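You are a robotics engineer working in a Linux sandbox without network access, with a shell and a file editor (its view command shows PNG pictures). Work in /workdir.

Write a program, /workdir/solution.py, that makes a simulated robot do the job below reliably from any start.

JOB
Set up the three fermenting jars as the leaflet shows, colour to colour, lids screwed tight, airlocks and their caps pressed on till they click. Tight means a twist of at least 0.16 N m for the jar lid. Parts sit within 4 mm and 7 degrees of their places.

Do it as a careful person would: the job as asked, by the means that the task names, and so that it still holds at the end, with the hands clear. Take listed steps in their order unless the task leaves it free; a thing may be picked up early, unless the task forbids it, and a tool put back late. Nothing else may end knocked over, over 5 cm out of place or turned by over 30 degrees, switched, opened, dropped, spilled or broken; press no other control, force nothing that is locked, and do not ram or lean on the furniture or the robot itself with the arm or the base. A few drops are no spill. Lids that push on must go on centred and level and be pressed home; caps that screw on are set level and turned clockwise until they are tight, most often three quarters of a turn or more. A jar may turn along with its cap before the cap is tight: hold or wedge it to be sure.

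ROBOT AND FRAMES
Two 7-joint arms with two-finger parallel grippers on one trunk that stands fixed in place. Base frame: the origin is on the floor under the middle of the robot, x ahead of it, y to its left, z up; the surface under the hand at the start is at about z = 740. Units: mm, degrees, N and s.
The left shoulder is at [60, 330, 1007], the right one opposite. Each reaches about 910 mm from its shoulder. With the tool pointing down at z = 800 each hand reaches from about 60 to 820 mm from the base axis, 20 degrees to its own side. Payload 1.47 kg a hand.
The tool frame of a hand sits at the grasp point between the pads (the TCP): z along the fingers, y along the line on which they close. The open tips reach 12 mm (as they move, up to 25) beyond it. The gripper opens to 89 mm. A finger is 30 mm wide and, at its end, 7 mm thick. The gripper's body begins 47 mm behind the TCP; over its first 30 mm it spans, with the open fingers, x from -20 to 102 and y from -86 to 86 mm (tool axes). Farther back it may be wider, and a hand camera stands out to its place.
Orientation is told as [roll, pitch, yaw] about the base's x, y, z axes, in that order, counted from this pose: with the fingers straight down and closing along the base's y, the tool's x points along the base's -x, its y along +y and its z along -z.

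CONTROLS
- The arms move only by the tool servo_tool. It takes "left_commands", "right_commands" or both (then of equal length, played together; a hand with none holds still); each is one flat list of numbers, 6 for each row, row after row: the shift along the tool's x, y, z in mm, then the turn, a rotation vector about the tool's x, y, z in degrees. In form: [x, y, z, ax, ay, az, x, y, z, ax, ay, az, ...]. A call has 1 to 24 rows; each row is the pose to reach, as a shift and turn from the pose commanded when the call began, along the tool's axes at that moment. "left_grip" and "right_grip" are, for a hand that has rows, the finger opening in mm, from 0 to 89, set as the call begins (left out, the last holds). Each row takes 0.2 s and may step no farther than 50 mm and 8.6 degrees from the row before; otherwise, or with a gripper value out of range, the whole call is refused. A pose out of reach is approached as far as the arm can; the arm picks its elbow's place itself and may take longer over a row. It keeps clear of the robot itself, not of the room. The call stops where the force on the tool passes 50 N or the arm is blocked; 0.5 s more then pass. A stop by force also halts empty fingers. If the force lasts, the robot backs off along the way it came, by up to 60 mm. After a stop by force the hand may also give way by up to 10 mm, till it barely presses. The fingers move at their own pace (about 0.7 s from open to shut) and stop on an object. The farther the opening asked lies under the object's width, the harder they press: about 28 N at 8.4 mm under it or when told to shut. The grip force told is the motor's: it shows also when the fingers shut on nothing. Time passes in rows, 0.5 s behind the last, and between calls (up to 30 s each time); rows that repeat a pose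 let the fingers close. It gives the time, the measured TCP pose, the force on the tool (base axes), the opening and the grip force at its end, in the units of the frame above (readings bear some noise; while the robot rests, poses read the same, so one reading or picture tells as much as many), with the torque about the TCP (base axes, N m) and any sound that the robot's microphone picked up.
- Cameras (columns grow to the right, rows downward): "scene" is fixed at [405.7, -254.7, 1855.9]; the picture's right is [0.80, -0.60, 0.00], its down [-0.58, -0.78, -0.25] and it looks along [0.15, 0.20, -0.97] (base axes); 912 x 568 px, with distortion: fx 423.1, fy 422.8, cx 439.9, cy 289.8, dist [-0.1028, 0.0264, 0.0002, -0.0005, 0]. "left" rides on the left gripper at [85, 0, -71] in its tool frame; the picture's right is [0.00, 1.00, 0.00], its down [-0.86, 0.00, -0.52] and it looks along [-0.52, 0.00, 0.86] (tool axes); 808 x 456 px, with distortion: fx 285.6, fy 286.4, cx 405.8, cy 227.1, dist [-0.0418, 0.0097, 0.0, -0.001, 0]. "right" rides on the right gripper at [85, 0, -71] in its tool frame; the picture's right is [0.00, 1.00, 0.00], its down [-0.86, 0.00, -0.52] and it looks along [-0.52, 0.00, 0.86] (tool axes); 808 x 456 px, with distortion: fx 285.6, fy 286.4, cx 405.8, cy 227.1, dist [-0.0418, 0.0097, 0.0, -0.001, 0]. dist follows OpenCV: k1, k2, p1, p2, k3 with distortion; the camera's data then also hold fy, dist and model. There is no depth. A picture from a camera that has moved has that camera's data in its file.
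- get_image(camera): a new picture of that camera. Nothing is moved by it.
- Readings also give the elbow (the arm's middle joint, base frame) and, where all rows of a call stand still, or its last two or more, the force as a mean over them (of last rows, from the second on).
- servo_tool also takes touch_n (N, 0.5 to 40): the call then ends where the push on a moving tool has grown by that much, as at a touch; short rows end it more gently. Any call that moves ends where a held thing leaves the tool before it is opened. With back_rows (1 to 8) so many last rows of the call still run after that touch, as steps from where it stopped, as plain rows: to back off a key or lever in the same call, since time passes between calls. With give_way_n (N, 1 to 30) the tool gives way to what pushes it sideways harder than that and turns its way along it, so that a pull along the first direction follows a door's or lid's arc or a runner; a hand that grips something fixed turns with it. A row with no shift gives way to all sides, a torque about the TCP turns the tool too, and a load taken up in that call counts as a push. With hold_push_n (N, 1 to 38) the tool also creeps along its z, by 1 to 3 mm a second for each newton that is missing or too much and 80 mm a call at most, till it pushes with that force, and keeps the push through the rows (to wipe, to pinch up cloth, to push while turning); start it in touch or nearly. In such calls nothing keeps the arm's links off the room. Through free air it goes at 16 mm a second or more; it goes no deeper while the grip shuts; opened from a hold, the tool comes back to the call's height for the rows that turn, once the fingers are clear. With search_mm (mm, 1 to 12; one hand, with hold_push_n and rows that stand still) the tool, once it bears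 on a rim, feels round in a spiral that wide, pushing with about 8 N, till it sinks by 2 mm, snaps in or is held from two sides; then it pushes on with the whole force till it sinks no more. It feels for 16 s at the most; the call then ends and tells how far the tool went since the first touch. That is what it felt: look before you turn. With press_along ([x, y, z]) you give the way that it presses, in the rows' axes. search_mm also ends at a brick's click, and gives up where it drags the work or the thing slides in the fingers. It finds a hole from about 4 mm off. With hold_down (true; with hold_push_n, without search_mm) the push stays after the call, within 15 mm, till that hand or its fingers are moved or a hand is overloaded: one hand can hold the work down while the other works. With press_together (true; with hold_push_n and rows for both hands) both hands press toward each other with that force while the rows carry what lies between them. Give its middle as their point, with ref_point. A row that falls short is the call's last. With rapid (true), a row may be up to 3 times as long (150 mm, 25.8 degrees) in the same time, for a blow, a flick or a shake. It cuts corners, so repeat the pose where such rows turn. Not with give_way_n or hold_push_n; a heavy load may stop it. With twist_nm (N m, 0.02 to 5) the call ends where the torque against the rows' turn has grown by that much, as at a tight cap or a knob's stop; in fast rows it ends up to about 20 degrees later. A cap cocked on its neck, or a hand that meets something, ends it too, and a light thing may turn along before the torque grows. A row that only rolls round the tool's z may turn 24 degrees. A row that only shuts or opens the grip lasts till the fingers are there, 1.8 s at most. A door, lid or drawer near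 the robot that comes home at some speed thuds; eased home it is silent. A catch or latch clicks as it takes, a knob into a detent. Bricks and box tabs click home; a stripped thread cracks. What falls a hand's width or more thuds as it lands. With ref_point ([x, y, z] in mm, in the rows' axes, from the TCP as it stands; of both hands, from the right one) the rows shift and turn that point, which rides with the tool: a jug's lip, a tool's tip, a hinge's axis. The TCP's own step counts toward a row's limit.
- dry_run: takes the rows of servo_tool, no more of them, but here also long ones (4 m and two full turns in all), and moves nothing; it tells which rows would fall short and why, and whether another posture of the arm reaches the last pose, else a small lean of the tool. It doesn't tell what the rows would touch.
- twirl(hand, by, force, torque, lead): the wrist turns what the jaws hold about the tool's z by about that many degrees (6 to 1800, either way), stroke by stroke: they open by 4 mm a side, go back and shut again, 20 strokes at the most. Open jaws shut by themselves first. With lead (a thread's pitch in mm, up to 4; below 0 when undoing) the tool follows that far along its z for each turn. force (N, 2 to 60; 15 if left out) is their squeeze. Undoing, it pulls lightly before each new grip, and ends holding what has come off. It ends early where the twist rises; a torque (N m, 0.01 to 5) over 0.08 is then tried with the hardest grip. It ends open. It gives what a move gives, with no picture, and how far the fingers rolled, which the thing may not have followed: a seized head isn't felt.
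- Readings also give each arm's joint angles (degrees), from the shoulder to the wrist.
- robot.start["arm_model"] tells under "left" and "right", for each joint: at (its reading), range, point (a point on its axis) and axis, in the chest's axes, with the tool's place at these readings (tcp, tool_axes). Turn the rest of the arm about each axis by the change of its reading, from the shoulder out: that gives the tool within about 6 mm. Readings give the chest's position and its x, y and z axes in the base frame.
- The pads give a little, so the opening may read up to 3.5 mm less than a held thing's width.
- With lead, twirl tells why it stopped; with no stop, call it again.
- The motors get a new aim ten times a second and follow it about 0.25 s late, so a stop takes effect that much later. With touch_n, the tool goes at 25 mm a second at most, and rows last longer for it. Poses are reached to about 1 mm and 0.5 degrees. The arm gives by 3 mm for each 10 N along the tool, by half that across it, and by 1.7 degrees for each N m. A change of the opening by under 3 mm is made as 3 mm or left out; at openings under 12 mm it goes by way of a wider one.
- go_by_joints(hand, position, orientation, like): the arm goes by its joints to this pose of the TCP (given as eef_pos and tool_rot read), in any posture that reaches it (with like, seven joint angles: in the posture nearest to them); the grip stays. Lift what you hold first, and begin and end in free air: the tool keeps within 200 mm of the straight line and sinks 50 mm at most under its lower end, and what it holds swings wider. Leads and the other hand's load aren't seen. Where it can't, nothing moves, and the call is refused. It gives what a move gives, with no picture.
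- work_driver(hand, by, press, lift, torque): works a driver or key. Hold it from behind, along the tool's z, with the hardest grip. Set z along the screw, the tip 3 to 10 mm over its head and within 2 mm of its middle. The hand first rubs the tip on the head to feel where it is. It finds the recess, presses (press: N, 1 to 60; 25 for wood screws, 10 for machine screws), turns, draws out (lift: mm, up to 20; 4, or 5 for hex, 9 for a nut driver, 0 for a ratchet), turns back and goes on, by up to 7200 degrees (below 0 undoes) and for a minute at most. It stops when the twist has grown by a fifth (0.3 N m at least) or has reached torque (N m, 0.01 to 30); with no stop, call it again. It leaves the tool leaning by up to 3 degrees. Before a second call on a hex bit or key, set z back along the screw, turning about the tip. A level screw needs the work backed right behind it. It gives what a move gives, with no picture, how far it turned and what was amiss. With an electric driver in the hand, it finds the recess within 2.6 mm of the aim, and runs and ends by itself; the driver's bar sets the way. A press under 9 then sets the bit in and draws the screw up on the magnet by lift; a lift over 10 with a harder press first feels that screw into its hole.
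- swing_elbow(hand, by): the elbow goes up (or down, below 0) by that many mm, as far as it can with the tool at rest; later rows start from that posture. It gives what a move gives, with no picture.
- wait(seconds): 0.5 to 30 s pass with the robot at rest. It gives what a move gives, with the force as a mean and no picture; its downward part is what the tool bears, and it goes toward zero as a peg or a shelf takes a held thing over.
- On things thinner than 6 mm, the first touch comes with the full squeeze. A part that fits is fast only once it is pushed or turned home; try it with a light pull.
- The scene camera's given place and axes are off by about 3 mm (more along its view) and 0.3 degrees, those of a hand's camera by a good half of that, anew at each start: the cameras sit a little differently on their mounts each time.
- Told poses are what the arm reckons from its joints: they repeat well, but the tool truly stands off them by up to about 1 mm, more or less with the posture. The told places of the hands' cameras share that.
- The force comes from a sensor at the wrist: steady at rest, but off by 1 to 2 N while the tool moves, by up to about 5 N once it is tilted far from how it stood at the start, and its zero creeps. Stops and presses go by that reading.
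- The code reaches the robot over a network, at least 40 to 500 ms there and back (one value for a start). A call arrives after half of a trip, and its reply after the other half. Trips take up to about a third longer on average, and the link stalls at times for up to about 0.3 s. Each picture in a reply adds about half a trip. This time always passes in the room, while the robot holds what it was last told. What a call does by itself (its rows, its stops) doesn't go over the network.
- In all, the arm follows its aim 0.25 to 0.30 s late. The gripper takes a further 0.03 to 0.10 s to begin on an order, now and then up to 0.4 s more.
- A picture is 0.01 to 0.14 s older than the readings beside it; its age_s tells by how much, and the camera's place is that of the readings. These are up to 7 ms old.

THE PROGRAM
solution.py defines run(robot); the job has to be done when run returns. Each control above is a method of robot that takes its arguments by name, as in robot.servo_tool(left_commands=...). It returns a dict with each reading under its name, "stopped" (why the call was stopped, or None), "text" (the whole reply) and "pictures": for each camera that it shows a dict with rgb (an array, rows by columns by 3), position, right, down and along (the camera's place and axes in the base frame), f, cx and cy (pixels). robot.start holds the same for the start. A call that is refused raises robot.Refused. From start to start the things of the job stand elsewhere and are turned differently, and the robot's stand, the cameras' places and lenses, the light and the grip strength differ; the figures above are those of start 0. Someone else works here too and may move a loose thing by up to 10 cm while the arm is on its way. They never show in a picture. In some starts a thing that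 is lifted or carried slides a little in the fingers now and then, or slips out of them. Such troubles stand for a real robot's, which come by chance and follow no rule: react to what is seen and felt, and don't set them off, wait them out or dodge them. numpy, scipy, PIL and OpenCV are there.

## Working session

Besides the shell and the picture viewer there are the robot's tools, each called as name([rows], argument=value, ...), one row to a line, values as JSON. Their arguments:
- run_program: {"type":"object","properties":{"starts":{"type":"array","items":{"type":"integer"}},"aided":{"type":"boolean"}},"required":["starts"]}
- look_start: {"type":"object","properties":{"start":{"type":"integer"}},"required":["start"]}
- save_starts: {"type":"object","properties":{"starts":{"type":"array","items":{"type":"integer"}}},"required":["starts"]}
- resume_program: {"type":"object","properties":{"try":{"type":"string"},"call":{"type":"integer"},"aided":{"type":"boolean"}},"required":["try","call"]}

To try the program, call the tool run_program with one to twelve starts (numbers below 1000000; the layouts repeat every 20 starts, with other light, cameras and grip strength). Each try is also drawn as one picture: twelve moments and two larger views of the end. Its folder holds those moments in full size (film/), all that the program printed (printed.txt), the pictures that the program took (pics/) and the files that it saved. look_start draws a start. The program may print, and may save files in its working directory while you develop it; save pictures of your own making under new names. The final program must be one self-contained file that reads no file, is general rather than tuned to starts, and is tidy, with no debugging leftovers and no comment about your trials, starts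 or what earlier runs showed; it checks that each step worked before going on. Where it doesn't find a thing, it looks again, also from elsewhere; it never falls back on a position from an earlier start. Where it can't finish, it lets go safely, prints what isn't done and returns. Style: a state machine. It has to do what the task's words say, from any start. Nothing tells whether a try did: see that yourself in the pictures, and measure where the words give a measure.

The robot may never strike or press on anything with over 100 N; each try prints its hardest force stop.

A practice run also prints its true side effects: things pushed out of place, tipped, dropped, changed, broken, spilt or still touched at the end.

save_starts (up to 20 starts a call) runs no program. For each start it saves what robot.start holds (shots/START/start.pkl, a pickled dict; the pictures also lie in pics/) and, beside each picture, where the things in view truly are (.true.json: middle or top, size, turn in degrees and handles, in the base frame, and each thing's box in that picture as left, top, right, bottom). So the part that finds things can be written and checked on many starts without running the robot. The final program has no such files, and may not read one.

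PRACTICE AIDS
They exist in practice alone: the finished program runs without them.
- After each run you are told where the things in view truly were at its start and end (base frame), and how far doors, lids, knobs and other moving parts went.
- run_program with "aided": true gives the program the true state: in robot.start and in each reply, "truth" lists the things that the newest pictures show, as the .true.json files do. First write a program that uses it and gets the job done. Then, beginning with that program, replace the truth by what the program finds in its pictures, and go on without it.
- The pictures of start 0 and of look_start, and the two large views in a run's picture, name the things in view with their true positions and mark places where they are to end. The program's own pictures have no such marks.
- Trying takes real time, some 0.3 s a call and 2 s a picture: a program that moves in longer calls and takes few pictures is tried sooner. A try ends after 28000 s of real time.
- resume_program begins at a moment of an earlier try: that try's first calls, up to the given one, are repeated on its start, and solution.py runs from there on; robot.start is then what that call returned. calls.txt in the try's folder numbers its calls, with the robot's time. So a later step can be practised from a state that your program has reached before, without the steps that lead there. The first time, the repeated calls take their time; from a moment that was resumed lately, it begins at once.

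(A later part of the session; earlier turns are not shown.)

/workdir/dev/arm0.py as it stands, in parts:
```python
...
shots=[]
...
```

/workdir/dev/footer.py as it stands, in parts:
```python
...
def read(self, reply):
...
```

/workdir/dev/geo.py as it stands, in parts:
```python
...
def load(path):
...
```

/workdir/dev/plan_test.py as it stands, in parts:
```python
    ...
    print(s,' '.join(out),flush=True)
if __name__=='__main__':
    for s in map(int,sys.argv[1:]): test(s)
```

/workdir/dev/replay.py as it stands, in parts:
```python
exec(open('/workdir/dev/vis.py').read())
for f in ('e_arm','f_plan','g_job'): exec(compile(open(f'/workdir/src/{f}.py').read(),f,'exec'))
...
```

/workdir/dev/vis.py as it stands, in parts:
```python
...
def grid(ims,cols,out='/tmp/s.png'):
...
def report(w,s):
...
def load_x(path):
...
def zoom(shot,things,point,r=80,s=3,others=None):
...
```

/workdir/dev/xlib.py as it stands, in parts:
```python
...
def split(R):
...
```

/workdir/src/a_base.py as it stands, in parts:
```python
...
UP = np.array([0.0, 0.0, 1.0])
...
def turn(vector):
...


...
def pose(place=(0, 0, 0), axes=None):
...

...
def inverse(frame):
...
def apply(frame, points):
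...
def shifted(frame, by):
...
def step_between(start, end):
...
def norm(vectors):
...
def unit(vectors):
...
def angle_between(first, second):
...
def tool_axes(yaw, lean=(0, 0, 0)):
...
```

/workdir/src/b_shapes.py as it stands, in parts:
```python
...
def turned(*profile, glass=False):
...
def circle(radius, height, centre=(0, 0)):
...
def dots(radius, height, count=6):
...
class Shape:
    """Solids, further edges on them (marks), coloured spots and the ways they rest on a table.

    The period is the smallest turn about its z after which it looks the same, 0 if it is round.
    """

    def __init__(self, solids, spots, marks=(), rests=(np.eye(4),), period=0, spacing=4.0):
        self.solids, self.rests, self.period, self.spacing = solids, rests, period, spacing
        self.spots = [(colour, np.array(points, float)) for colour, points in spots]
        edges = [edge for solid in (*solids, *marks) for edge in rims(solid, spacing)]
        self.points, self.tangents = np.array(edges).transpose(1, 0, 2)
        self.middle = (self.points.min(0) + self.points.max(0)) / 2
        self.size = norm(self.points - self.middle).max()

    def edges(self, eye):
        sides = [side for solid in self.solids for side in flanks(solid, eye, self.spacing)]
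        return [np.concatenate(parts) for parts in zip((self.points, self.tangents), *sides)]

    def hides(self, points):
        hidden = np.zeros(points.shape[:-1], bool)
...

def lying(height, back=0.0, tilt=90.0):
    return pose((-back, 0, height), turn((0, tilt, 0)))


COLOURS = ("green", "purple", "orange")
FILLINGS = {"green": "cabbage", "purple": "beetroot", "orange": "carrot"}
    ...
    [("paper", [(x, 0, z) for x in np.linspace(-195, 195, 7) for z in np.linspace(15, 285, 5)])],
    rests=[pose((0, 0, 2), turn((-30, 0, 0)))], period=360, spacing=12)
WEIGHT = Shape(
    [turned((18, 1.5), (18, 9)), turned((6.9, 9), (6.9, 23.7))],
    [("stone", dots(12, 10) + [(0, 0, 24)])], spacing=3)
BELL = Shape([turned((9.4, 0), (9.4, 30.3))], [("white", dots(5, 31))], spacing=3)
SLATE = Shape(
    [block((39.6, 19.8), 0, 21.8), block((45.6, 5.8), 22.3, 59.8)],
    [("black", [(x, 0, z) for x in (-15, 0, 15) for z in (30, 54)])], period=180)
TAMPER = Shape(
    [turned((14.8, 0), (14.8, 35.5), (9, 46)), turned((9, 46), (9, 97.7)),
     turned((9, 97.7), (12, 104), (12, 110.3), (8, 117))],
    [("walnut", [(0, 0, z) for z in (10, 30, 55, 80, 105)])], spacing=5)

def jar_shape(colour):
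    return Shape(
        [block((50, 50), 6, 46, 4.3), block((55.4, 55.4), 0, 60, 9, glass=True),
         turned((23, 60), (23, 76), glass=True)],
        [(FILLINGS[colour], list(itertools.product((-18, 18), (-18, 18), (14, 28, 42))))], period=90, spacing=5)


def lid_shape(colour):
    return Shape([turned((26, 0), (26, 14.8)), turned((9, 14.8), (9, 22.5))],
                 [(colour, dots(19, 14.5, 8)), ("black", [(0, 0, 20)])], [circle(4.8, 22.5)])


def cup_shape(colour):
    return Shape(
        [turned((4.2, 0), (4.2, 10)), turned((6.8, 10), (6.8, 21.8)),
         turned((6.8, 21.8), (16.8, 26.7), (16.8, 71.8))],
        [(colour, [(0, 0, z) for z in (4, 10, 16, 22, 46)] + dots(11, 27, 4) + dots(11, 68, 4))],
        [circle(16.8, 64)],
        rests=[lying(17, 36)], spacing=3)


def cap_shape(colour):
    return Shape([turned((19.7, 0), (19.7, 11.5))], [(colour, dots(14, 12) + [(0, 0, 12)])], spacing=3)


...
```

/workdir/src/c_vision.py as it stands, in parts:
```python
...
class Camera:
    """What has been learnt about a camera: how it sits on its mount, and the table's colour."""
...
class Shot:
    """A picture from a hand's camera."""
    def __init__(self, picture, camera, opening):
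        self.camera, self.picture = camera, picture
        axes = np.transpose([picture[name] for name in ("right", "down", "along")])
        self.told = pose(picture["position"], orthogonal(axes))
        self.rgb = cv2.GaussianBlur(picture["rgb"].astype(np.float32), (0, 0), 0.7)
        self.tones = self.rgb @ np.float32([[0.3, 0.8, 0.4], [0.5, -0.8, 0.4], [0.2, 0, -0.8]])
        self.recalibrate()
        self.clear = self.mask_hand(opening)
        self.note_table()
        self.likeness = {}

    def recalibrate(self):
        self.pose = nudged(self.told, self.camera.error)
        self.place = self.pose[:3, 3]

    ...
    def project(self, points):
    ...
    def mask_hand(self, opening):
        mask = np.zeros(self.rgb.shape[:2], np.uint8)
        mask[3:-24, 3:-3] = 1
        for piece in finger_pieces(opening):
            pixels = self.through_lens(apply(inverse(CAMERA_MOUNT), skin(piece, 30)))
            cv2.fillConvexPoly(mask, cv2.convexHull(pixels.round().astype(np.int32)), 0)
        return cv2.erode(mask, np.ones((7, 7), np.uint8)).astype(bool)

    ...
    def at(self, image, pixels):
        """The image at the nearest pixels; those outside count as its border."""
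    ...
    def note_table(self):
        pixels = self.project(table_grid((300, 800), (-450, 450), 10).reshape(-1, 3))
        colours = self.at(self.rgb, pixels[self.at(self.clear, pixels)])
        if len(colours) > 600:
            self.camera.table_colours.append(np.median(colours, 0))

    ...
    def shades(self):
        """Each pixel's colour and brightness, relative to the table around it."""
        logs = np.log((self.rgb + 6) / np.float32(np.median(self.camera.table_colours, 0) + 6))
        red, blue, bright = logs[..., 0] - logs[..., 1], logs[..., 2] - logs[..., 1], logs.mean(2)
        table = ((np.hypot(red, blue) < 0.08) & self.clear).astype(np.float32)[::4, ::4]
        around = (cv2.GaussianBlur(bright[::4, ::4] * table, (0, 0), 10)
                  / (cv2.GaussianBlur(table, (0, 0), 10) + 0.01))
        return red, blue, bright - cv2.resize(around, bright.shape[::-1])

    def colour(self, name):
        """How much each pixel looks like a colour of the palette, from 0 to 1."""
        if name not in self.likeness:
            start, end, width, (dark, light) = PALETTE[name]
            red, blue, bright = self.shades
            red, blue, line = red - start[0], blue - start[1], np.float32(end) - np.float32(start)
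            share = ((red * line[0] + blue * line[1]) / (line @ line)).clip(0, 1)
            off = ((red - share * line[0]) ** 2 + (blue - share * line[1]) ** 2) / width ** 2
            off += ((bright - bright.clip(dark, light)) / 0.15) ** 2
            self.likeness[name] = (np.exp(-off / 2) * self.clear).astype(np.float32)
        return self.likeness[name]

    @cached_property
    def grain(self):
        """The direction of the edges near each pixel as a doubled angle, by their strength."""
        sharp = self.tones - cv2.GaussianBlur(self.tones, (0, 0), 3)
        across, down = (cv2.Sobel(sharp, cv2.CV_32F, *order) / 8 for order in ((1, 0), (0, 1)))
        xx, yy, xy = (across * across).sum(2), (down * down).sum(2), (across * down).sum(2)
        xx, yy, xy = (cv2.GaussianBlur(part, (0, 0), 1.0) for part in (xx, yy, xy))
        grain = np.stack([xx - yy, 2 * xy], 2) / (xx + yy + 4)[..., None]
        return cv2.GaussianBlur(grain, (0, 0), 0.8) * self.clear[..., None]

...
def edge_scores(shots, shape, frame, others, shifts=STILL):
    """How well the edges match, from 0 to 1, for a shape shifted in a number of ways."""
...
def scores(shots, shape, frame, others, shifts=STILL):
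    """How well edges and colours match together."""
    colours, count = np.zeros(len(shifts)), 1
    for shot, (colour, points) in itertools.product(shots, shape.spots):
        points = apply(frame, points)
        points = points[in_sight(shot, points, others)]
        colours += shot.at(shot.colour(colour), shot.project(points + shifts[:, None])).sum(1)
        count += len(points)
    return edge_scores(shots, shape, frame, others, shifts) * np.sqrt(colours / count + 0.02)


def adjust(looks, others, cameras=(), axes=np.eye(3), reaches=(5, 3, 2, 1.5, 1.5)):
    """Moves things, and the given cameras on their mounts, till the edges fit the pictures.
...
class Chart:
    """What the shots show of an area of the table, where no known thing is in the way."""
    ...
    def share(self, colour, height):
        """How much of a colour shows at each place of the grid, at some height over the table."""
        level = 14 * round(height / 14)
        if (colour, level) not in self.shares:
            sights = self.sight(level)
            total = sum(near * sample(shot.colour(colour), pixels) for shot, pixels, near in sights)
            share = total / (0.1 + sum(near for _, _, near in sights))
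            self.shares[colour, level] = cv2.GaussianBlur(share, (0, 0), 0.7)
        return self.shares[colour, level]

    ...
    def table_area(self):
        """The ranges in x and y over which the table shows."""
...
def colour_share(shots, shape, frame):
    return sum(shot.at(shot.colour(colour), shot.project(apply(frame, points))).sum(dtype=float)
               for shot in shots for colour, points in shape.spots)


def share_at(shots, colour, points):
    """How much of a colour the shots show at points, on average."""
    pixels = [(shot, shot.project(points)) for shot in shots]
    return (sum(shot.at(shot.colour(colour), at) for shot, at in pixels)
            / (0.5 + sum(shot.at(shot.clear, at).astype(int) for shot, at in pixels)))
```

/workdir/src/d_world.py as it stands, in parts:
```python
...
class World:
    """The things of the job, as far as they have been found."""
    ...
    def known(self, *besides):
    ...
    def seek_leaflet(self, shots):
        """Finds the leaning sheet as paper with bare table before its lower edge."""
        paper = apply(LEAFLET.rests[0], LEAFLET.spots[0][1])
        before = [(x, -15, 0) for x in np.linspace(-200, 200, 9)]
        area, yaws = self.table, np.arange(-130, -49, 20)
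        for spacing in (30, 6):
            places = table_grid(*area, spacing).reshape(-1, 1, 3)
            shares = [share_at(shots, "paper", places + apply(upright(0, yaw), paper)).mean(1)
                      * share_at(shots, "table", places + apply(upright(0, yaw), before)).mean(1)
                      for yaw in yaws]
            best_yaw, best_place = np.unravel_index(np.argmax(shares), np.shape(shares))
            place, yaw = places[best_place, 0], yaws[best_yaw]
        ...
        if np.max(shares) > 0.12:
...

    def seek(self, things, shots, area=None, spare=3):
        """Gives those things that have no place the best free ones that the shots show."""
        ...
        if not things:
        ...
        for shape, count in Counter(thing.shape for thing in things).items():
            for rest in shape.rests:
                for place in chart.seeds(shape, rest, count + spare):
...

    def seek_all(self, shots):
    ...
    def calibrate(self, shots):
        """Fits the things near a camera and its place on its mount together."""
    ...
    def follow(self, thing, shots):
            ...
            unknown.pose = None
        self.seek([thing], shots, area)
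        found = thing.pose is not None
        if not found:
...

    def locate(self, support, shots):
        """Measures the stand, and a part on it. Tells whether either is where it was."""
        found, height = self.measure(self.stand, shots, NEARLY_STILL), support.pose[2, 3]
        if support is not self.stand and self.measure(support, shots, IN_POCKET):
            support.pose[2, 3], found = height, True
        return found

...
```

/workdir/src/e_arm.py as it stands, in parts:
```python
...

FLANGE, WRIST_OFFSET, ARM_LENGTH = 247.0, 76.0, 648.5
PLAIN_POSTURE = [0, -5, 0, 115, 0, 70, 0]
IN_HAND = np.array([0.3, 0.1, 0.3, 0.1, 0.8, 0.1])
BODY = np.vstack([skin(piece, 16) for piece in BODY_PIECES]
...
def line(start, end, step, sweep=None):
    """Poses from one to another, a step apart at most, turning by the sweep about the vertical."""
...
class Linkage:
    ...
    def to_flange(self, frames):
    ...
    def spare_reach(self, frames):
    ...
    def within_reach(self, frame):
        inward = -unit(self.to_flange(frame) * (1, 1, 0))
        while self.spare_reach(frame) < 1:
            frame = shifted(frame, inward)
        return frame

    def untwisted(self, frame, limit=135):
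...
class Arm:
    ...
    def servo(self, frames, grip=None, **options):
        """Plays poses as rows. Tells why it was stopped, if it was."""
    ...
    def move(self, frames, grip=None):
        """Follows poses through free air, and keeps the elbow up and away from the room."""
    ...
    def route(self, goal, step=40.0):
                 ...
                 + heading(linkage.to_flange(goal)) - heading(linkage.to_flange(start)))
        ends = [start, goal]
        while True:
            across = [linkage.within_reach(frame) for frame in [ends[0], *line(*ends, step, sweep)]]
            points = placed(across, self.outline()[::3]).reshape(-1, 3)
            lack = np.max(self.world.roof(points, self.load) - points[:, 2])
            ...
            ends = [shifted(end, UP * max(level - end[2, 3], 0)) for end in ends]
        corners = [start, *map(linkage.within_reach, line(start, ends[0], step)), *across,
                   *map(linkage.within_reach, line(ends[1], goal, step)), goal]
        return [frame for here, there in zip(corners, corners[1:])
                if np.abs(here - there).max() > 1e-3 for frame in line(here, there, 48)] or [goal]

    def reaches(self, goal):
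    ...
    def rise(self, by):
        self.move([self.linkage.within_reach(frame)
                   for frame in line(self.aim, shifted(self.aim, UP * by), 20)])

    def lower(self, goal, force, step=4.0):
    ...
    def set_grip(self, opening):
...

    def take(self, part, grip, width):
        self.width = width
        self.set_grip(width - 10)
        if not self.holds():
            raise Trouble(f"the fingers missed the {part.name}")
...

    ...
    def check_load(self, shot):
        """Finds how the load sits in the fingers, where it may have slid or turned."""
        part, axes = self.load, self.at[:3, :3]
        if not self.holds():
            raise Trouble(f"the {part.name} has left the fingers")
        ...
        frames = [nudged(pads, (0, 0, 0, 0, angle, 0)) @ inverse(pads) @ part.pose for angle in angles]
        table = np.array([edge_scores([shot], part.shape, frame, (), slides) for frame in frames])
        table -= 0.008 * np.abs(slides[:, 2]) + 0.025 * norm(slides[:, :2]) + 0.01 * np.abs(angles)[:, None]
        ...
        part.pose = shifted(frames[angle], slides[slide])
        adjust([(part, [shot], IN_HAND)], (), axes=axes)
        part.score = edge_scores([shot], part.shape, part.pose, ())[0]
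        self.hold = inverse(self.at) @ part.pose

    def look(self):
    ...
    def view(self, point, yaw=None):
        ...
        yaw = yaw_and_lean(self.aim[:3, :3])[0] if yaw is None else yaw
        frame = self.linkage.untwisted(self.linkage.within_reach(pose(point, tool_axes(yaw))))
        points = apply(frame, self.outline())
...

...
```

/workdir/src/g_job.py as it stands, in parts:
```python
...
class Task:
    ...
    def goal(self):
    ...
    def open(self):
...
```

```bash
cd /workdir && export OMP_NUM_THREADS=1 && cat > dev/survey_test.py <<'EOF'
exec(open('/workdir/dev/vis.py').read())
import resource
def survey(run):
    cams={'left':Camera(),'right':Camera()}; shots=[]
    for f in sorted(glob.glob(f'/workdir/runs/{run}/x*_survey.pkl'))[:16]:
        d=pickle.load(open(f,'rb')); p=dict(d['pic']); p['rgb']=cv2.imdecode(p['rgb'],1)
        shots.append(Shot(p,cams[d['side']],d['opening']))
    w=World(); t0=time.time()
    w.table=Chart(shots[:10],w.table,[]).table_area(); w.seek_all(shots[:10])
    for side,n in (('right',13),('left',16)): w.calibrate([s for s in shots[:n] if s.camera is cams[side]])
    w.seek_all(shots)
    report(w,int(run.split('start')[1])); print('  time',round(time.time()-t0),'MB',resource.getrusage(resource.RUSAGE_SELF).ru_maxrss//1000,flush=True)
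    return w,shots
if __name__=='__main__':
    for run in sys.argv[1:]: survey(run)
EOF
python3 dev/survey_test.py 013_start4; for s in 2 4 6 8; do echo S$s; awk '/^==.* lid at/{p=1} /^==.*airlock at/{p=0} p' runs/013_start$s/printed.txt | grep -E "^==|in hand|measure (stand|.* jar)|lower 5.*part-goal" | cut -c1-150 | sed -E 's/ +/ /g; s/from \[[^]]*\] to \[[^]]*\]//; s/ F .*//; s/-> .*jar//' | head -22; done
```

```text
4 leaflet:0.00@931,-254 stand:0.68/1.1 rack:0.40@725,-356 cabbage jar:0.35/1.5 beetroot jar:0.49/2.9 carrot jar:0.46/1.3 weight:0.66/1.9 weight:0.55/2.0 weight:0.42/2.3 green lid:0.67/1.6 purple lid:0.69/1.4 orange lid:0.63@777,41 green airlock:0.28/1.5 purple airlock:0.32@411,-411 orange airlock:0.27@457,-139 bell:0.49/1.8 bell:0.45/1.2 bell:0.24/2.2 green cap:0.65/0.6 purple cap:0.59@780,-522 orange cap:0.70@561,-408 slate:0.47/2.0 tamper:0.39/0.9
  time 17 MB 614
S2
S4
== 254 cpu 79 orange lid at [776.3 40.8 751.3] : left grip 1 cost 0.8 leans [15, 15] psi [8, -14]
 x36 in hand orange lid [-0.1 -0.3 -0. -0. -0.2 -0. ] score 0.51
 x36 measure carrot jar True 0.43 moved [-0.3 -0. 0. ] [-0. -0. 0.] true-est [ 0.2 -1. -0. ]
 lower 5  touch True part-goal [-0.3 -0.7 5.4]
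== 322 cpu 79 purple lid at [521.1 255.9 751.3] : left grip 0 cost 0.1 leans [0, 0] psi [-6, 6]
 x40 in hand purple lid [ 0. -0.2 -0.1 -0. 0. 0. ] score 0.56 true-est [-0.4 -0.5 -0.5]
 x40 measure beetroot jar True 0.31 moved [0.3 0. 0. ] [-0. 0. -0.7] true-est [-0.3 -0.3 -0. ]
 lower 5  touch True part-goal [-0.2 -0.2 5.8]
== 391 cpu 80 green lid at [449.1 376.9 751.3] : left grip 0 cost 0.1 leans [0, 0] psi [-7, 12]
 x44 in hand green lid [-0. -0.3 -1.2 -0. -0.1 0. ] score 0.57 true-est [-0.2 -0.5 -0.2]
 x44 measure cabbage jar False 0.20 moved [0. 0. 0.] [0. 0. 0.] true-est [-1.2 0.1 0. ]
 lower 5  touch True part-goal [-0.1 -0.1 10.5]
 x45 in hand green lid [ 0.4 -0.3 -0.1 -0. -5.1 -0. ] score 0.57 true-est [-0.1 -0.6 -0.5] tilt 6
 x45 measure cabbage jar True 0.21 moved [-0. -0.1 0.1] [ 0. -0. -1.9] true-est [-1.4 0.1 -0.1]
 lower 5  touch True part-goal [-0.6 0.2 5.9]
S6
== 318 cpu 85 green lid at [627.3 310. 751.3] : left grip 0 cost 0.7 leans [0, 0] psi [2, -3]
 x36 in hand green lid [ 0.3 0.2 -2.3 0. -0.4 0. ] score 0.52 true-est [ 0.5 0.4 -1.1]
 x36 measure cabbage jar True 0.31 moved [0.2 0.3 0.2] [ 0. -0. -0.5] true-est [ 0.1 0.6 -0.2]
 lower 5  touch True part-goal [-0.1 0.4 12.7]
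 x37 in hand green lid [0.3 0.3 0. 0. 0.1 0. ] score 0.50 true-est [-0.4 0.4 -1.3]
 x37 measure cabbage jar True 0.32 moved [-0.2 -0.1 0.2] [-0. -0. -0.9] true-est [-0.2 0.4 -0.2]
 lower 5  touch True part-goal [-0.6 0. 6.5]
== 428 cpu 86 purple lid at [637.5 110.3 751.3] : left grip 0 cost 0.5 leans [0, 0] psi [6, -1]
== 449 cpu 87 purple lid at [637.6 112.5 751.3] : left grip 0 cost 0.5 leans [0, 0] psi [6, -1]
== 457 cpu 87 purple lid at [586.2 77.4 751.3] : right grip 0 cost 0.3 leans [0, 0] psi [7, -14]
 x43 in hand purple lid [-0.2 0.2 -0.5 0. 0.1 -0. ] score 0.54 true-est [ 0.7 0.5 -0.2]
 x43 measure beetroot jar True 0.25 moved [-0.5 -0.2 0.1] [-0. -0. 1.2] true-est [-0.9 0.1 -0.1]
 lower 5  touch True part-goal [-0.2 0.3 11.6]
 x44 in hand purple lid [ 0.2 0. -0.3 0. -2. 0. ] score 0.52 true-est [ 0.6 -0.1 -0.2] tilt 3
 x44 measure beetroot jar True 0.22 moved [-0.4 -0.4 0.1] [ 0. -0. -1.] true-est [ 0.7 0.1 -0.1]
 lower 5  touch True part-goal [-0.2 -0.1 5.7]
== 547 cpu 88 orange lid at [380.7 242.2 751.3] : left grip 0 cost 0.4 leans [0, 0] psi [0, 2]
 x48 in hand orange lid [-0. 0.2 -0.1 0. 0. -0. ] score 0.52
 x48 measure carrot jar True 0.34 moved [0.1 0.3 0.1] [-0. -0. -1.1] true-est [-0.3 1.4 -0.1]
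 lower 5  touch True part-goal [-0.2 0.5 11.6]
 x49 in hand orange lid [ 0.4 0.1 -0.3 0. -0.3 0. ] score 0.54
 x49 measure carrot jar True 0.35 moved [-0. 0.5 0.1] [-0. -0. 0.6] true-est [-0.3 1.1 -0.1]
S8
== 503 cpu 80 purple lid at [876.1 259.4 751.2] : left grip 3 cost 3.3 leans [30, 30] psi [-29, -32]
 x58 in hand purple lid [ 0.2 0. -0.4 0. -0.3 0. ] score 0.61 true-est [-0. 0.6 -0.5]
 x58 measure beetroot jar True 0.39 moved [ 0.9 -0.6 -0. ] [-0. 0. 1.1] true-est [-0.3 0.7 0. ]
 lower 5  touch True part-goal [-0.6 -0.2 5.4]
== 580 cpu 81 orange lid at [721.9 138.1 751.3] : left grip 0 cost 0.6 leans [0, 0] psi [-29, -20]
 x62 in hand orange lid [ 0. -0.1 -0.5 0. 0.2 -0. ] score 0.59
 x62 measure stand False 0.12 moved [0. 0. 0.] [0. 0. 0.] true-est [1.5 1.6 0.1]
 x62 measure carrot jar True 0.26 moved [-0.1 -0. -0.1] [-0. 0. 0.7] true-est [-4.1 0.8 0.1]
 lower 5  touch True part-goal [-0.1 -0.5 12.6]
 x63 in hand orange lid [ 0.2 0.2 -0.3 0. -0.1 -0. ] score 0.60
 x63 measure stand False 0.17 moved [0. 0. 0.] [0. 0. 0.] true-est [1.5 1.6 0.1]
 x63 measure carrot jar True 0.27 moved [ 0. -0.1 -0.1] [ 0. -0. 0.3] true-est [-4.1 0.9 0.1]
 lower 5  touch True part-goal [-0.4 0.7 12.6]
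 x64 in hand orange lid [ 0. 0.1 -0.3 0. 0.2 -0. ] score 0.59
 x64 measure stand False 0.13 moved [0. 0. 0.] [0. 0. 0.] true-est [1.5 1.6 0.1]
 x64 measure carrot jar True 0.26 moved [ 0. 0.2 -0.1] [-0. -0. 0.1] true-est [-4.1 0.7 0.1]
 lower 5  touch True part-goal [ 0.7 -2.2 12.9]
 x65 in hand orange lid [ 0.2 -0.1 -0.1 0. 0.1 -0. ] score 0.59
 x65 measure stand False 0.15 moved [0. 0. 0.] [0. 0. 0.] true-est [1.5 1.6 0.1]
 x65 measure carrot jar True 0.26 moved [ 0. 0.1 -0. ] [-0. -0. 0.1] true-est [-4.1 0.6 0. ]
 lower 5  touch True part-goal [ 2.1 0.3 13. ]
 x66 in hand orange lid [ 0. -0.1 -0.2 -0. 0.1 0. ] score 0.59
```

```bash
cd /workdir && for r in 012_start0 013_start2 013_start4 013_start5 013_start6 013_start7 013_start8; do echo $r; grep -E "measure .* False" runs/$r/printed.txt | awk '{printf "%s %s%s; ", $1,$3,($4=="False"?$5:$4 $6)}' | cut -c1-700; echo; done; grep -n -B8 -A12 "thud" runs/013_start6/printed.txt | cut -c1-170 | head -40; grep -c thud runs/01[23]*/printed.txt
```

```text
012_start0
x69 orangeairlock0.16; x72 greenairlock0.20; x74 greenairlock0.18; x76 purpleairlock0.08; x78 purpleairlock0.05; x82 orangeairlock0.15; 

013_start2
x32 weight0.00; x34 cabbagejar0.02; x39 weight0.00; x40 weight0.12; x45 cabbagejar0.06; x50 weight0.00; 

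013_start4
x44 cabbagejar0.20; x48 bell0.07; x49 stand0.07; x71 purpleairlock0.08; x88 tamper0.06; 

013_start5
x36 weight0.00; x37 weight0.00; x39 beetrootjar0.04; x44 weight0.00; x48 orangeairlock0.19; x49 beetrootjar0.02; x54 weight0.00; x109 greenairlock0.14; 

013_start6
x23 bell0.17; x41 purplelid0.00; x52 greenairlock0.07; x75 greenairlock0.10; x79 purpleairlock0.08; x100 slate0.00; 

013_start7
x17 cabbagejar0.00; x33 weight0.00; x35 cabbagejar0.00; x40 weight0.00; x41 greenlid0.00; x47 weight0.00; x64 weight0.10; x68 weight0.13; x72 weight0.11; x76 stand0.15; x78 stand0.11; x79 stand0.16; x81 stand0.08; x82 stand0.10; x84 stand0.12; x85 stand0.11; x86 stand0.12; x88 stand0.05; x91 stand0.13; 

013_start8
x32 weight0.00; x62 stand0.12; x63 stand0.17; x64 stand0.13; x65 stand0.15; x66 stand0.13; x67 stand0.17; x68 stand0.19; x70 stand0.14; x73 stand0.15; x76 stand0.20; x82 purpleairlock0.07; x84 stand0.17; x84 purpleairlock0.09; x88 purpleairlock0.08; x89 stand0.15; x89 purpleairlock0.08; x93 stand0.19; x93 purpleairlock0.08; x97 purpleairlock0.09; 

317-   1053 press r [ 403.4 -117.5  968.9] yaw -143 lean 0 o 15.6 j [18, -13, 12, 130, 3, 62, -8]
318-      x85 sits orange cap True 0.44
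319-   1054 verify r [ 403.3 -117.7  972.7] yaw -143 lean 0 o 15.6 j [18, -13, 12, 130, 3, 63, -8]
320-== 1054 cpu 99 slate at [ 718.2 -209.5  769.9] -> stand: right grip 2 cost 0.8 leans [15, 15] psi [-117, -31]
321-      x86 measure slate True 0.48 moved [-0.1  0.2 -0. ] [-0.  -0.   0.5] true-est [-0.1  0.3  0.1]
322-   1062 approach r [ 715.8 -212.6  865.6] yaw 68 lean 15 o 19.6 j [9, 39, -3, 81, 19, 54, 108]
323-      lower 5 from [-0.1 -0.3 39.8] to [0.8 0.  0.1] touch False  F [-0.6  0.5  0.7] M [-0.12, -0.06, -0.02] o 19.6
324-   1070 grasp r [ 717.5 -213.   801.6] yaw 68 lean 15 o 6.0 j [8, 44, -2, 83, 21, 47, 106]
325:      * ['heard: thud', 'stopped in row 12 (right hand): the held thing left the tool; the commanded pose is now the measured one']
326-Trouble: the right arm did not get there (stopped in row 12 (right hand): the held thing left the tool; the commanded pose is now the measured one)
327-   1079 recover r [ 674.7 -206.  1046.7] yaw 103 lean 11 o 14.8 j [7, 34, 0, 57, 11, 90, 84]
328-      seek slate -
329-      seek slate -
330-      seek slate -
331-   1094 search r [ 674.3 -204.9  960.1] yaw -48 lean 0 o 88.8 j [-9, 35, 30, 74, -17, 75, -111]
332-      seek slate [239.  75.] 0.25
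333-   1156 search r [ 433.  -290.2  999.2] yaw 180 lean 0 o 88.8 j [2, -20, 3, 131, 1, 68, 5]
334-== 1156 cpu 103 slate at [239.3  74.9 769.9] -> stand: right grip 2 cost 1.0 leans [15, 15] psi [21, -31]
335-      x100 measure slate False 0.00 moved [0. 0. 0.] [0. 0. 0.]
336-      seek slate -
337-Trouble: the slate is gone
runs/012_start0/printed.txt:0
runs/013_start1/printed.txt:0
runs/013_start2/printed.txt:0
runs/013_start3/printed.txt:0
runs/013_start4/printed.txt:0
runs/013_start5/printed.txt:1
runs/013_start6/printed.txt:1
runs/013_start7/printed.txt:0
runs/013_start8/printed.txt:0
```

```bash
cd /workdir && grep -n -B7 -A5 "thud" runs/013_start5/printed.txt | cut -c1-200; grep -h "in hand" runs/01[23]*/printed.txt | sed -E 's/[][]/ /g' | awk '{for(i=1;i<=NF;i++) if($i=="score") k=i; x=$(k-6); z=$(k-4); a=$(k-2); if (x*x>4||z*z>9||a*a>16) print}' | sed -E 's/ +/ /g' | cut -c1-130
```

```text
94-Trouble: the right arm did not get there (None)
95-   364 recover r [395.8 243.2 975.4] yaw -120 lean 0 o 27.5 j [50, 44, 19, 53, -13, 84, 5]
96-== 364 cpu 67 weight at [395.6 242.1 752.6] -> beetroot jar: right grip 0 cost 0.6 leans [0, 0] psi [0, -2]
97-Trouble: the right arm did not get there (None)
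98-Trouble: the right arm did not get there (None)
99-   377 recover r [395.4 242.9 974.8] yaw -120 lean 0 o 32.3 j [50, 45, 18, 53, -13, 85, 5]
100-== 377 cpu 68 weight at [395.6 242.1 752.6] -> beetroot jar: right grip 0 cost 0.6 leans [0, 0] psi [0, -2]
101:      * ['heard: thud']
102-      x38 measure weight True 0.50 moved [ 1.1  0.6 -0. ] [ 0.  0. -0.] true-est [ 0.3 -0.7 -0.6]
103-   379 approach r [395.7 242.6 846.9] yaw -120 lean 0 o 27.2 j [49, 47, 17, 70, -14, 65, 7]
104-      lower 5 from [-0.6 -0.2 40. ] to [ 0.2  0.3 -0.5] touch False  F [-0.2 -0.1 -0.2] M [0.01, -0.03, 0.02] o 27.2
105-   386 grasp r [396.9 242.8 780.4] yaw -120 lean 0 o 14.1 j [48, 52, 17, 73, -15, 57, 7]
106-   392 carry r [ 586.6 -192.   878.8] yaw -167 lean 0 o 14.1 j [13, 19, 2, 107, 0, 54, 1]
 x69 in hand bell 0.5 0.5 3.3 -0. -8.1 -0. score 0.29 true-est -1.8 0.4 3.4 
 x30 in hand weight -0.8 -0.1 0.2 0. -4.3 0. score 0.49 true-est 1. -1. -0.2 
 x45 in hand green lid 0.4 -0.3 -0.1 -0. -5.1 -0. score 0.57 true-est -0.1 -0.6 -0.5 tilt 6
 x49 in hand orange airlock -0.4 0.3 3.2 -0. -8. 0. score 0.49
 x82 in hand tamper 3.2 -0. -0.2 -0. 4. 0. score 0.10
 x83 in hand tamper 3.5 0. -0.3 -0. 3.8 0. score 0.15
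 x33 in hand weight 0. -0. 0. -0. 4.4 -0. score 0.38 true-est 0.2 -0.6 0.6 
 x111 in hand tamper -16.7 0. -3.1 0. -19.8 0. score 0.45 true-est 2.9 15.9 -3.7 
 x112 in hand tamper 6.6 0.1 1.9 0. 8.6 0. score 0.42 true-est 0.2 0.7 -0.9 tilt 10
```

```bash
cd /workdir && export OMP_NUM_THREADS=1 && grep -h "in hand tamper" runs/01[23]*/printed.txt | cut -c1-120; cat > /tmp/t.py <<'EOF'
exec(open('/workdir/dev/vis.py').read())
ims=[]
import re
for run in ('012_start0','013_start4','013_start8'):
    for n in re.findall(r'x(\d+) in hand tamper',open(f'runs/{run}/printed.txt').read())[:1]:
        for m in (int(n)-1,int(n)):
            shot,w,d=load_x(f'runs/{run}/x{m:03d}')
            ims.append(zoom(shot,[w.tamper],w.tamper.middle,90,2.5))
grid(ims[::2]+ims[1::2],3)
EOF
python3 /tmp/t.py
```

```text
      x93 in hand tamper [ 0.8  0.1 -1.   0.2 -0.   0. ] score 0.26 true-est [-0.2  0.5 -1.6]
      x128 in hand tamper [-0.3 -0.1 -0.2 -0.1  0.1  0. ] score 0.42 true-est [-0.8 -1.1  0. ]
      x82 in hand tamper [ 3.2 -0.  -0.2 -0.   4.   0. ] score 0.10
      x83 in hand tamper [ 3.5  0.  -0.3 -0.   3.8  0. ] score 0.15
      x116 in hand tamper [ 0.3 -0.2  1.2 -0.1  0.  -0. ] score 0.38 true-est [ 0.8  0.  -0.6] tilt 2
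      x105 in hand tamper [-0.2  0.  -0.2  0.1  0.5  0. ] score 0.39 true-est [ 0.7  0.1 -0.4]
      x95 in hand tamper [ 0.3 -0.2  0.   0.   0.3 -0. ] score 0.37 true-est [-0.1  0.2  0.1] tilt 1
      x111 in hand tamper [-16.7   0.   -3.1   0.  -19.8   0. ] score 0.45 true-est [ 2.9 15.9 -3.7]
      x112 in hand tamper [6.6 0.1 1.9 0.  8.6 0. ] score 0.42 true-est [ 0.2  0.7 -0.9] tilt 10
```

View /tmp/s.png

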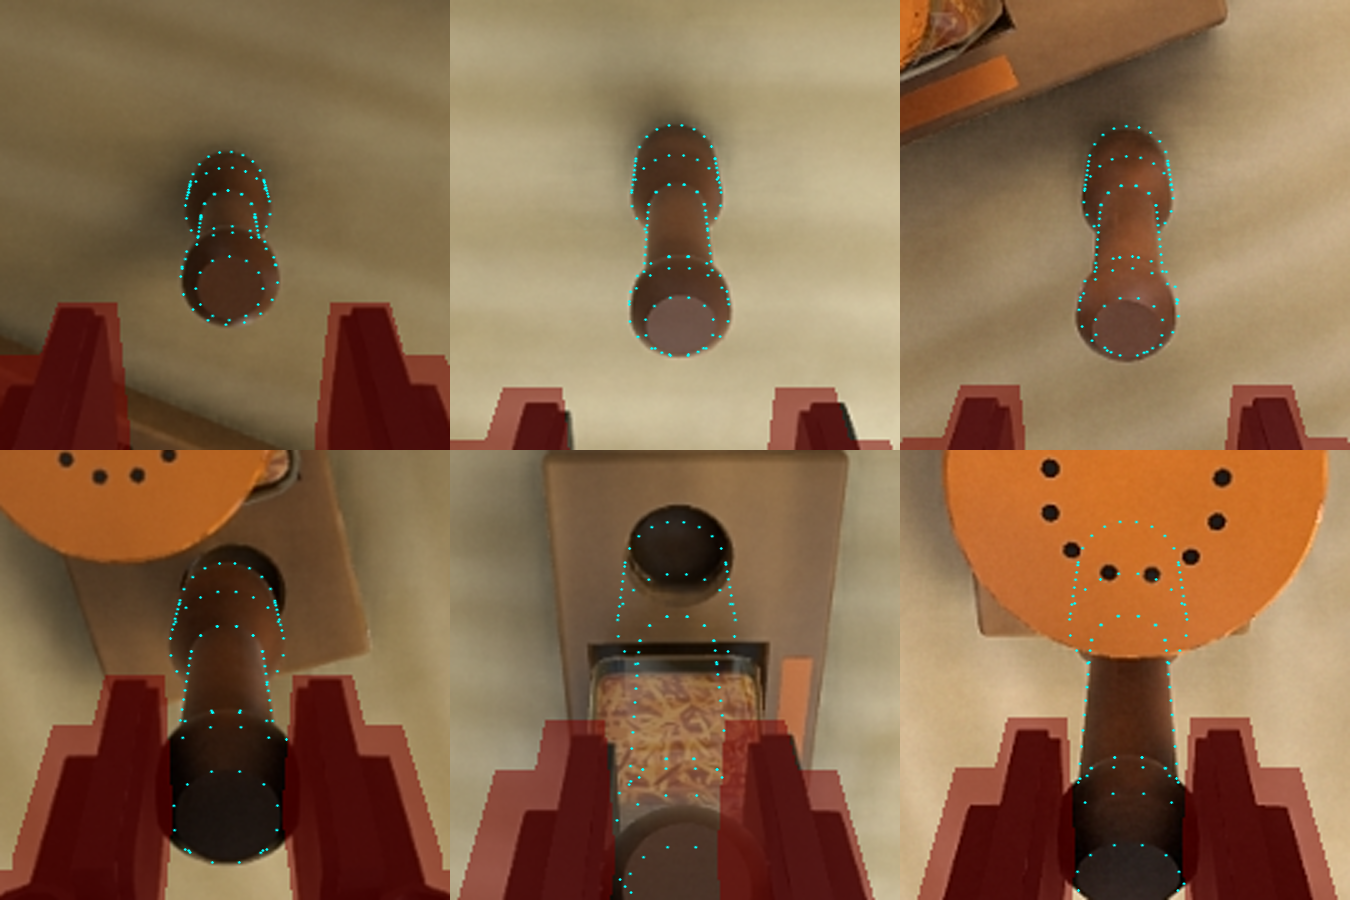

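```bash
cd /workdir && cp -r src /tmp/src_013 && python3 - <<'EOF'
import re
def sub(path, pairs):
    s=open(path).read()
    for a,b in pairs:
        assert s.count(a)==1,(path,a,s.count(a))
        s=s.replace(a,b)
    open(path,'w').write(s)

sub('src/b_shapes.py',[
('''    """Solids, further edges on them (marks), coloured spots and the ways they rest on a table.

    The period is the smallest turn about its z after which it looks the same, 0 if it is round.
    """

    def __init__(self, solids, spots, marks=(), rests=(np.eye(4),), period=0, spacing=4.0):
        self.solids, self.rests, self.period, self.spacing = solids, rests, period, spacing
''','''    """Solids, coloured spots and further edges on them (marks).

    The rest is how it is laid out on the table, the falls are turns in which it may come to lie.
    The period is the smallest turn about its z after which it looks the same, 0 if it is round.
    """

    def __init__(self, solids, spots, marks=(), rest=np.eye(4), falls=(), period=0, spacing=4.0):
        self.solids, self.rest, self.period, self.spacing = solids, rest, period, spacing
'''),
('''        self.size = norm(self.points - self.middle).max()
''','''        self.size = norm(self.points - self.middle).max()
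        self.falls = [self.resting(turn(fall)) for fall in falls]

    def resting(self, axes):
        """The pose with given axes in which it touches a table, with its middle over the origin."""
        return pose(-np.r_[(axes @ self.middle)[:2], (self.points @ axes[2]).min()], axes)
'''),
('''def lying(height, back=0.0, tilt=90.0):
    return pose((-back, 0, height), turn((0, tilt, 0)))


''','''ON_SIDE, UPSIDE_DOWN = (0, 90, 0), (0, 180, 0)
'''),
('rests=[pose((0, 0, 2), turn((-30, 0, 0)))]','rest=pose((0, 0, 2), turn((-30, 0, 0)))'),
('''[(0, 0, 24)])], spacing=3)''','''[(0, 0, 24)])], falls=[(0, 127, 0)], spacing=3)'''),
('''[("white", dots(5, 31))], spacing=3)''','''[("white", dots(5, 31) + [(0, 0, 14), (0, 0, 22)])],
             falls=[ON_SIDE], spacing=3)'''),
('''for z in (30, 54)])], period=180)''','''for z in (30, 54)])],
    falls=[ON_SIDE, (100, 0, 0)], period=180)'''),
('''(10, 30, 55, 80, 105)])], spacing=5)''','''(10, 30, 55, 80, 105)])], falls=[(0, 92, 0)], spacing=5)'''),
('''(14, 28, 42))))], period=90, spacing=5)''','''(14, 28, 42))))],
        falls=[ON_SIDE], period=90, spacing=5)'''),
('''("black", [(0, 0, 20)])], [circle(4.8, 22.5)])''','''("black", [(0, 0, 20)])],
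                 [circle(4.8, 22.5), circle(23.7, 0)], falls=[ON_SIDE, UPSIDE_DOWN])'''),
('''        [circle(16.8, 64)],
        rests=[lying(17, 36)], spacing=3)''','''        [circle(16.8, 64)], rest=pose((-36, 0, 17), turn(ON_SIDE)), spacing=3)'''),
('''[(colour, dots(14, 12) + [(0, 0, 12)])], spacing=3)''','''[(colour, dots(14, 12) + [(0, 0, 12)])],
                 [circle(17.3, 0)], falls=[ON_SIDE, UPSIDE_DOWN], spacing=3)'''),
])

sub('src/c_vision.py',[
('''        self.rgb = cv2.GaussianBlur(picture["rgb"].astype(np.float32), (0, 0), 0.7)
        self.tones = self.rgb @ np.float32(''','''        self.tones = self.rgb() @ np.float32('''),
('''    def recalibrate(self):''','''    def rgb(self):
        return cv2.GaussianBlur(self.picture["rgb"].astype(np.float32), (0, 0), 0.7)

    def recalibrate(self):'''),
('np.zeros(self.rgb.shape[:2], np.uint8)','np.zeros(self.tones.shape[:2], np.uint8)'),
('self.at(self.rgb, pixels[','self.at(self.rgb(), pixels['),
('np.log((self.rgb + 6)','np.log((self.rgb() + 6)'),
('''        return red, blue, bright - cv2.resize(around, bright.shape[::-1])''','''        return np.float16([red, blue, bright - cv2.resize(around, bright.shape[::-1])])'''),
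('palette, from 0 to 1."""','palette, from 0 to 255."""'),
('red, blue, bright = self.shades\n','red, blue, bright = np.float32(self.shades)\n'),
('''(np.exp(-off / 2) * self.clear).astype(np.float32)
        return self.likeness[name]
''','''np.uint8(255 * np.exp(-off / 2) * self.clear)
        return self.likeness[name]

    def shows(self, colour, points):
        """How much of a colour shows at points, from 0 to 1."""
        return self.at(self.colour(colour), self.project(points)) / 255
'''),
('return cv2.GaussianBlur(grain, (0, 0), 0.8) * self.clear[..., None]','return np.float16(cv2.GaussianBlur(grain, (0, 0), 0.8) * self.clear[..., None])'),
('shot.at(shot.colour(colour), shot.project(points + shifts[:, None])).sum(1)','shot.shows(colour, points + shifts[:, None]).sum(1)'),
('share = total / (0.1 + sum','share = total / 255 / (0.1 + sum'),
('shot.at(shot.colour(colour), shot.project(apply(frame, points))).sum(dtype=float)','shot.shows(colour, apply(frame, points)).sum()'),
('''    pixels = [(shot, shot.project(points)) for shot in shots]
    return (sum(shot.at(shot.colour(colour), at) for shot, at in pixels)
            / (0.5 + sum(shot.at(shot.clear, at).astype(int) for shot, at in pixels)))''',
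'''    return (sum(shot.shows(colour, points) for shot in shots)
            / (0.5 + sum(shot.at(shot.clear, shot.project(points)).astype(int) for shot in shots)))'''),
])

s=open('src/d_world.py').read().replace('LEAFLET.rests[0]','LEAFLET.rest'); open('src/d_world.py','w').write(s)
sub('src/d_world.py',[
('''    def seek(self, things, shots, area=None, spare=3):''','''    def seek(self, things, shots, area=None, spare=3, fallen=False):'''),
('''            for rest in shape.rests:''','''            for rest in (shape.rest, *(shape.falls if fallen else ())):'''),
('''        self.seek([thing], shots, area)
        found =''','''        self.seek([thing], shots, area, fallen=angle_between(before[2, :3], thing.shape.rest[2, :3]) > 45)
        found ='''),
('''        """Measures the stand, and a part on it. Tells whether either is where it was."""''','''        """Measures the stand, and a part on it. Tells whether the stand is where it was."""'''),
('''            support.pose[2, 3], found = height, True
''','''            support.pose[2, 3] = height
'''),
])

sub('src/e_arm.py',[
('''FLANGE, WRIST_OFFSET, ARM_LENGTH = 247.0, 76.0, 648.5
''','''FLANGE, WRIST_OFFSET, ARM_LENGTH = 247.0, 76.0, 648.5
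REACH_MARGIN = 6.0
'''),
('''        inward = -unit(self.to_flange(frame) * (1, 1, 0))
        while self.spare_reach(frame) < 1:
            frame = shifted(frame, inward)
        return frame
''','''        """The pose, leant outward and at last drawn inward till the arm reaches it."""
        outward = unit(self.to_flange(frame) * (1, 1, 0))
        lean = pose(axes=turn(0.5 * np.cross(outward, UP)))
        while self.spare_reach(frame) < REACH_MARGIN - 1:
            if angle_between(frame[:3, 2], -UP) < 60:
                frame = pose(frame[:3, 3], (lean @ frame)[:3, :3])
            else:
                frame = shifted(frame, -outward)
        return frame
'''),
('''        ends = [start, goal]
        while True:
            across = [linkage.within_reach(frame) for frame in [ends[0], *line(*ends, step, sweep)]]
''','''        ends = [start, goal]
        while True:
            across = [linkage.within_reach(frame) for frame in [ends[0], *line(*ends, step, sweep)]]
'''),
('''        corners = [start, *map(linkage.within_reach, line(start, ends[0], step)), *across,
                   *map(linkage.within_reach, line(ends[1], goal, step)), goal]
        return [frame for here, there in zip(corners, corners[1:])
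                if np.abs(here - there).max() > 1e-3 for frame in line(here, there, 48)] or [goal]
''','''        rise, descent = ends[0][2, 3] - start[2, 3], ends[1][2, 3] - goal[2, 3]
        near = shifted(goal, UP * min(descent, 50))
        way = [*(line(start, ends[0], step) if rise else ()), *across,
               *(line(ends[1], near, step) + line(near, goal, 18) if descent else ())]
        way = [start, *map(linkage.within_reach, way[not rise:-1]), goal]
        return [frame for here, there in zip(way, way[1:]) for frame in line(here, there, 48)]
'''),
('''        self.move([self.linkage.within_reach(frame)
                   for frame in line(self.aim, shifted(self.aim, UP * by), 20)])
''','''        way = [self.aim, *map(self.linkage.within_reach, line(self.aim, shifted(self.aim, UP * by), 20))]
        self.move([frame for here, there in zip(way, way[1:]) for frame in line(here, there, 48)])

    def back_off(self):
        """Rises a little from wherever the hand has come to rest, even if it leans on something."""
        self.aim = self.at
        self.servo([shifted(self.aim, UP * 12)] * 3)
        self.aim = self.at
'''),
('''    def take(self, part, grip, width):
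        self.width = width
        self.set_grip(width - 10)
''','''    def take(self, part, grip, width):
        self.width = width
        self.set_grip(width - 10)
'''),
('''        """Finds how the load sits in the fingers, where it may have slid or turned."""
        part, axes = self.load, self.at[:3, :3]
''','''        """Finds how the load sits in the fingers. Tells how far it has slid or turned."""
        part, axes, others = self.load, self.at[:3, :3], self.world.known(self.load)
'''),
('edge_scores([shot], part.shape, frame, (), slides)','edge_scores([shot], part.shape, frame, others, slides)'),
('''        adjust([(part, [shot], IN_HAND)], (), axes=axes)
        part.score = edge_scores([shot], part.shape, part.pose, ())[0]
        self.hold = inverse(self.at) @ part.pose
''','''        adjust([(part, [shot], IN_HAND)], others, axes=axes)
        before, self.hold = self.hold, inverse(self.at) @ part.pose
        return norm(step_between(inverse(before), inverse(self.hold)))
'''),
('frame = self.linkage.untwisted(self.linkage.within_reach(pose(point, tool_axes(yaw))))','frame = self.linkage.within_reach(self.linkage.untwisted(pose(point, tool_axes(yaw))))'),
])
EOF
sed -n '/def route/,/def reaches/p' src/e_arm.py
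```

```text
    def route(self, goal, step=40.0):
        """Poses that lead up, across above everything, and down to the goal."""
        linkage, start = self.linkage, self.aim
        wrist = self.sign * self.joints[6]
        sweep = (linkage.twist(goal) - wrist - wrap(linkage.twist(start) - wrist)
                 + heading(linkage.to_flange(goal)) - heading(linkage.to_flange(start)))
        ends = [start, goal]
        while True:
            across = [linkage.within_reach(frame) for frame in [ends[0], *line(*ends, step, sweep)]]
            points = placed(across, self.outline()[::3]).reshape(-1, 3)
            lack = np.max(self.world.roof(points, self.load) - points[:, 2])
            if lack < 2:
                break
            level = min(end[2, 3] for end in ends) + min(lack, 25)
            ends = [shifted(end, UP * max(level - end[2, 3], 0)) for end in ends]
        rise, descent = ends[0][2, 3] - start[2, 3], ends[1][2, 3] - goal[2, 3]
        near = shifted(goal, UP * min(descent, 50))
        way = [*(line(start, ends[0], step) if rise else ()), *across,
               *(line(ends[1], near, step) + line(near, goal, 18) if descent else ())]
        way = [start, *map(linkage.within_reach, way[not rise:-1]), goal]
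        return [frame for here, there in zip(way, way[1:]) for frame in line(here, there, 48)]

    def reaches(self, goal):
```

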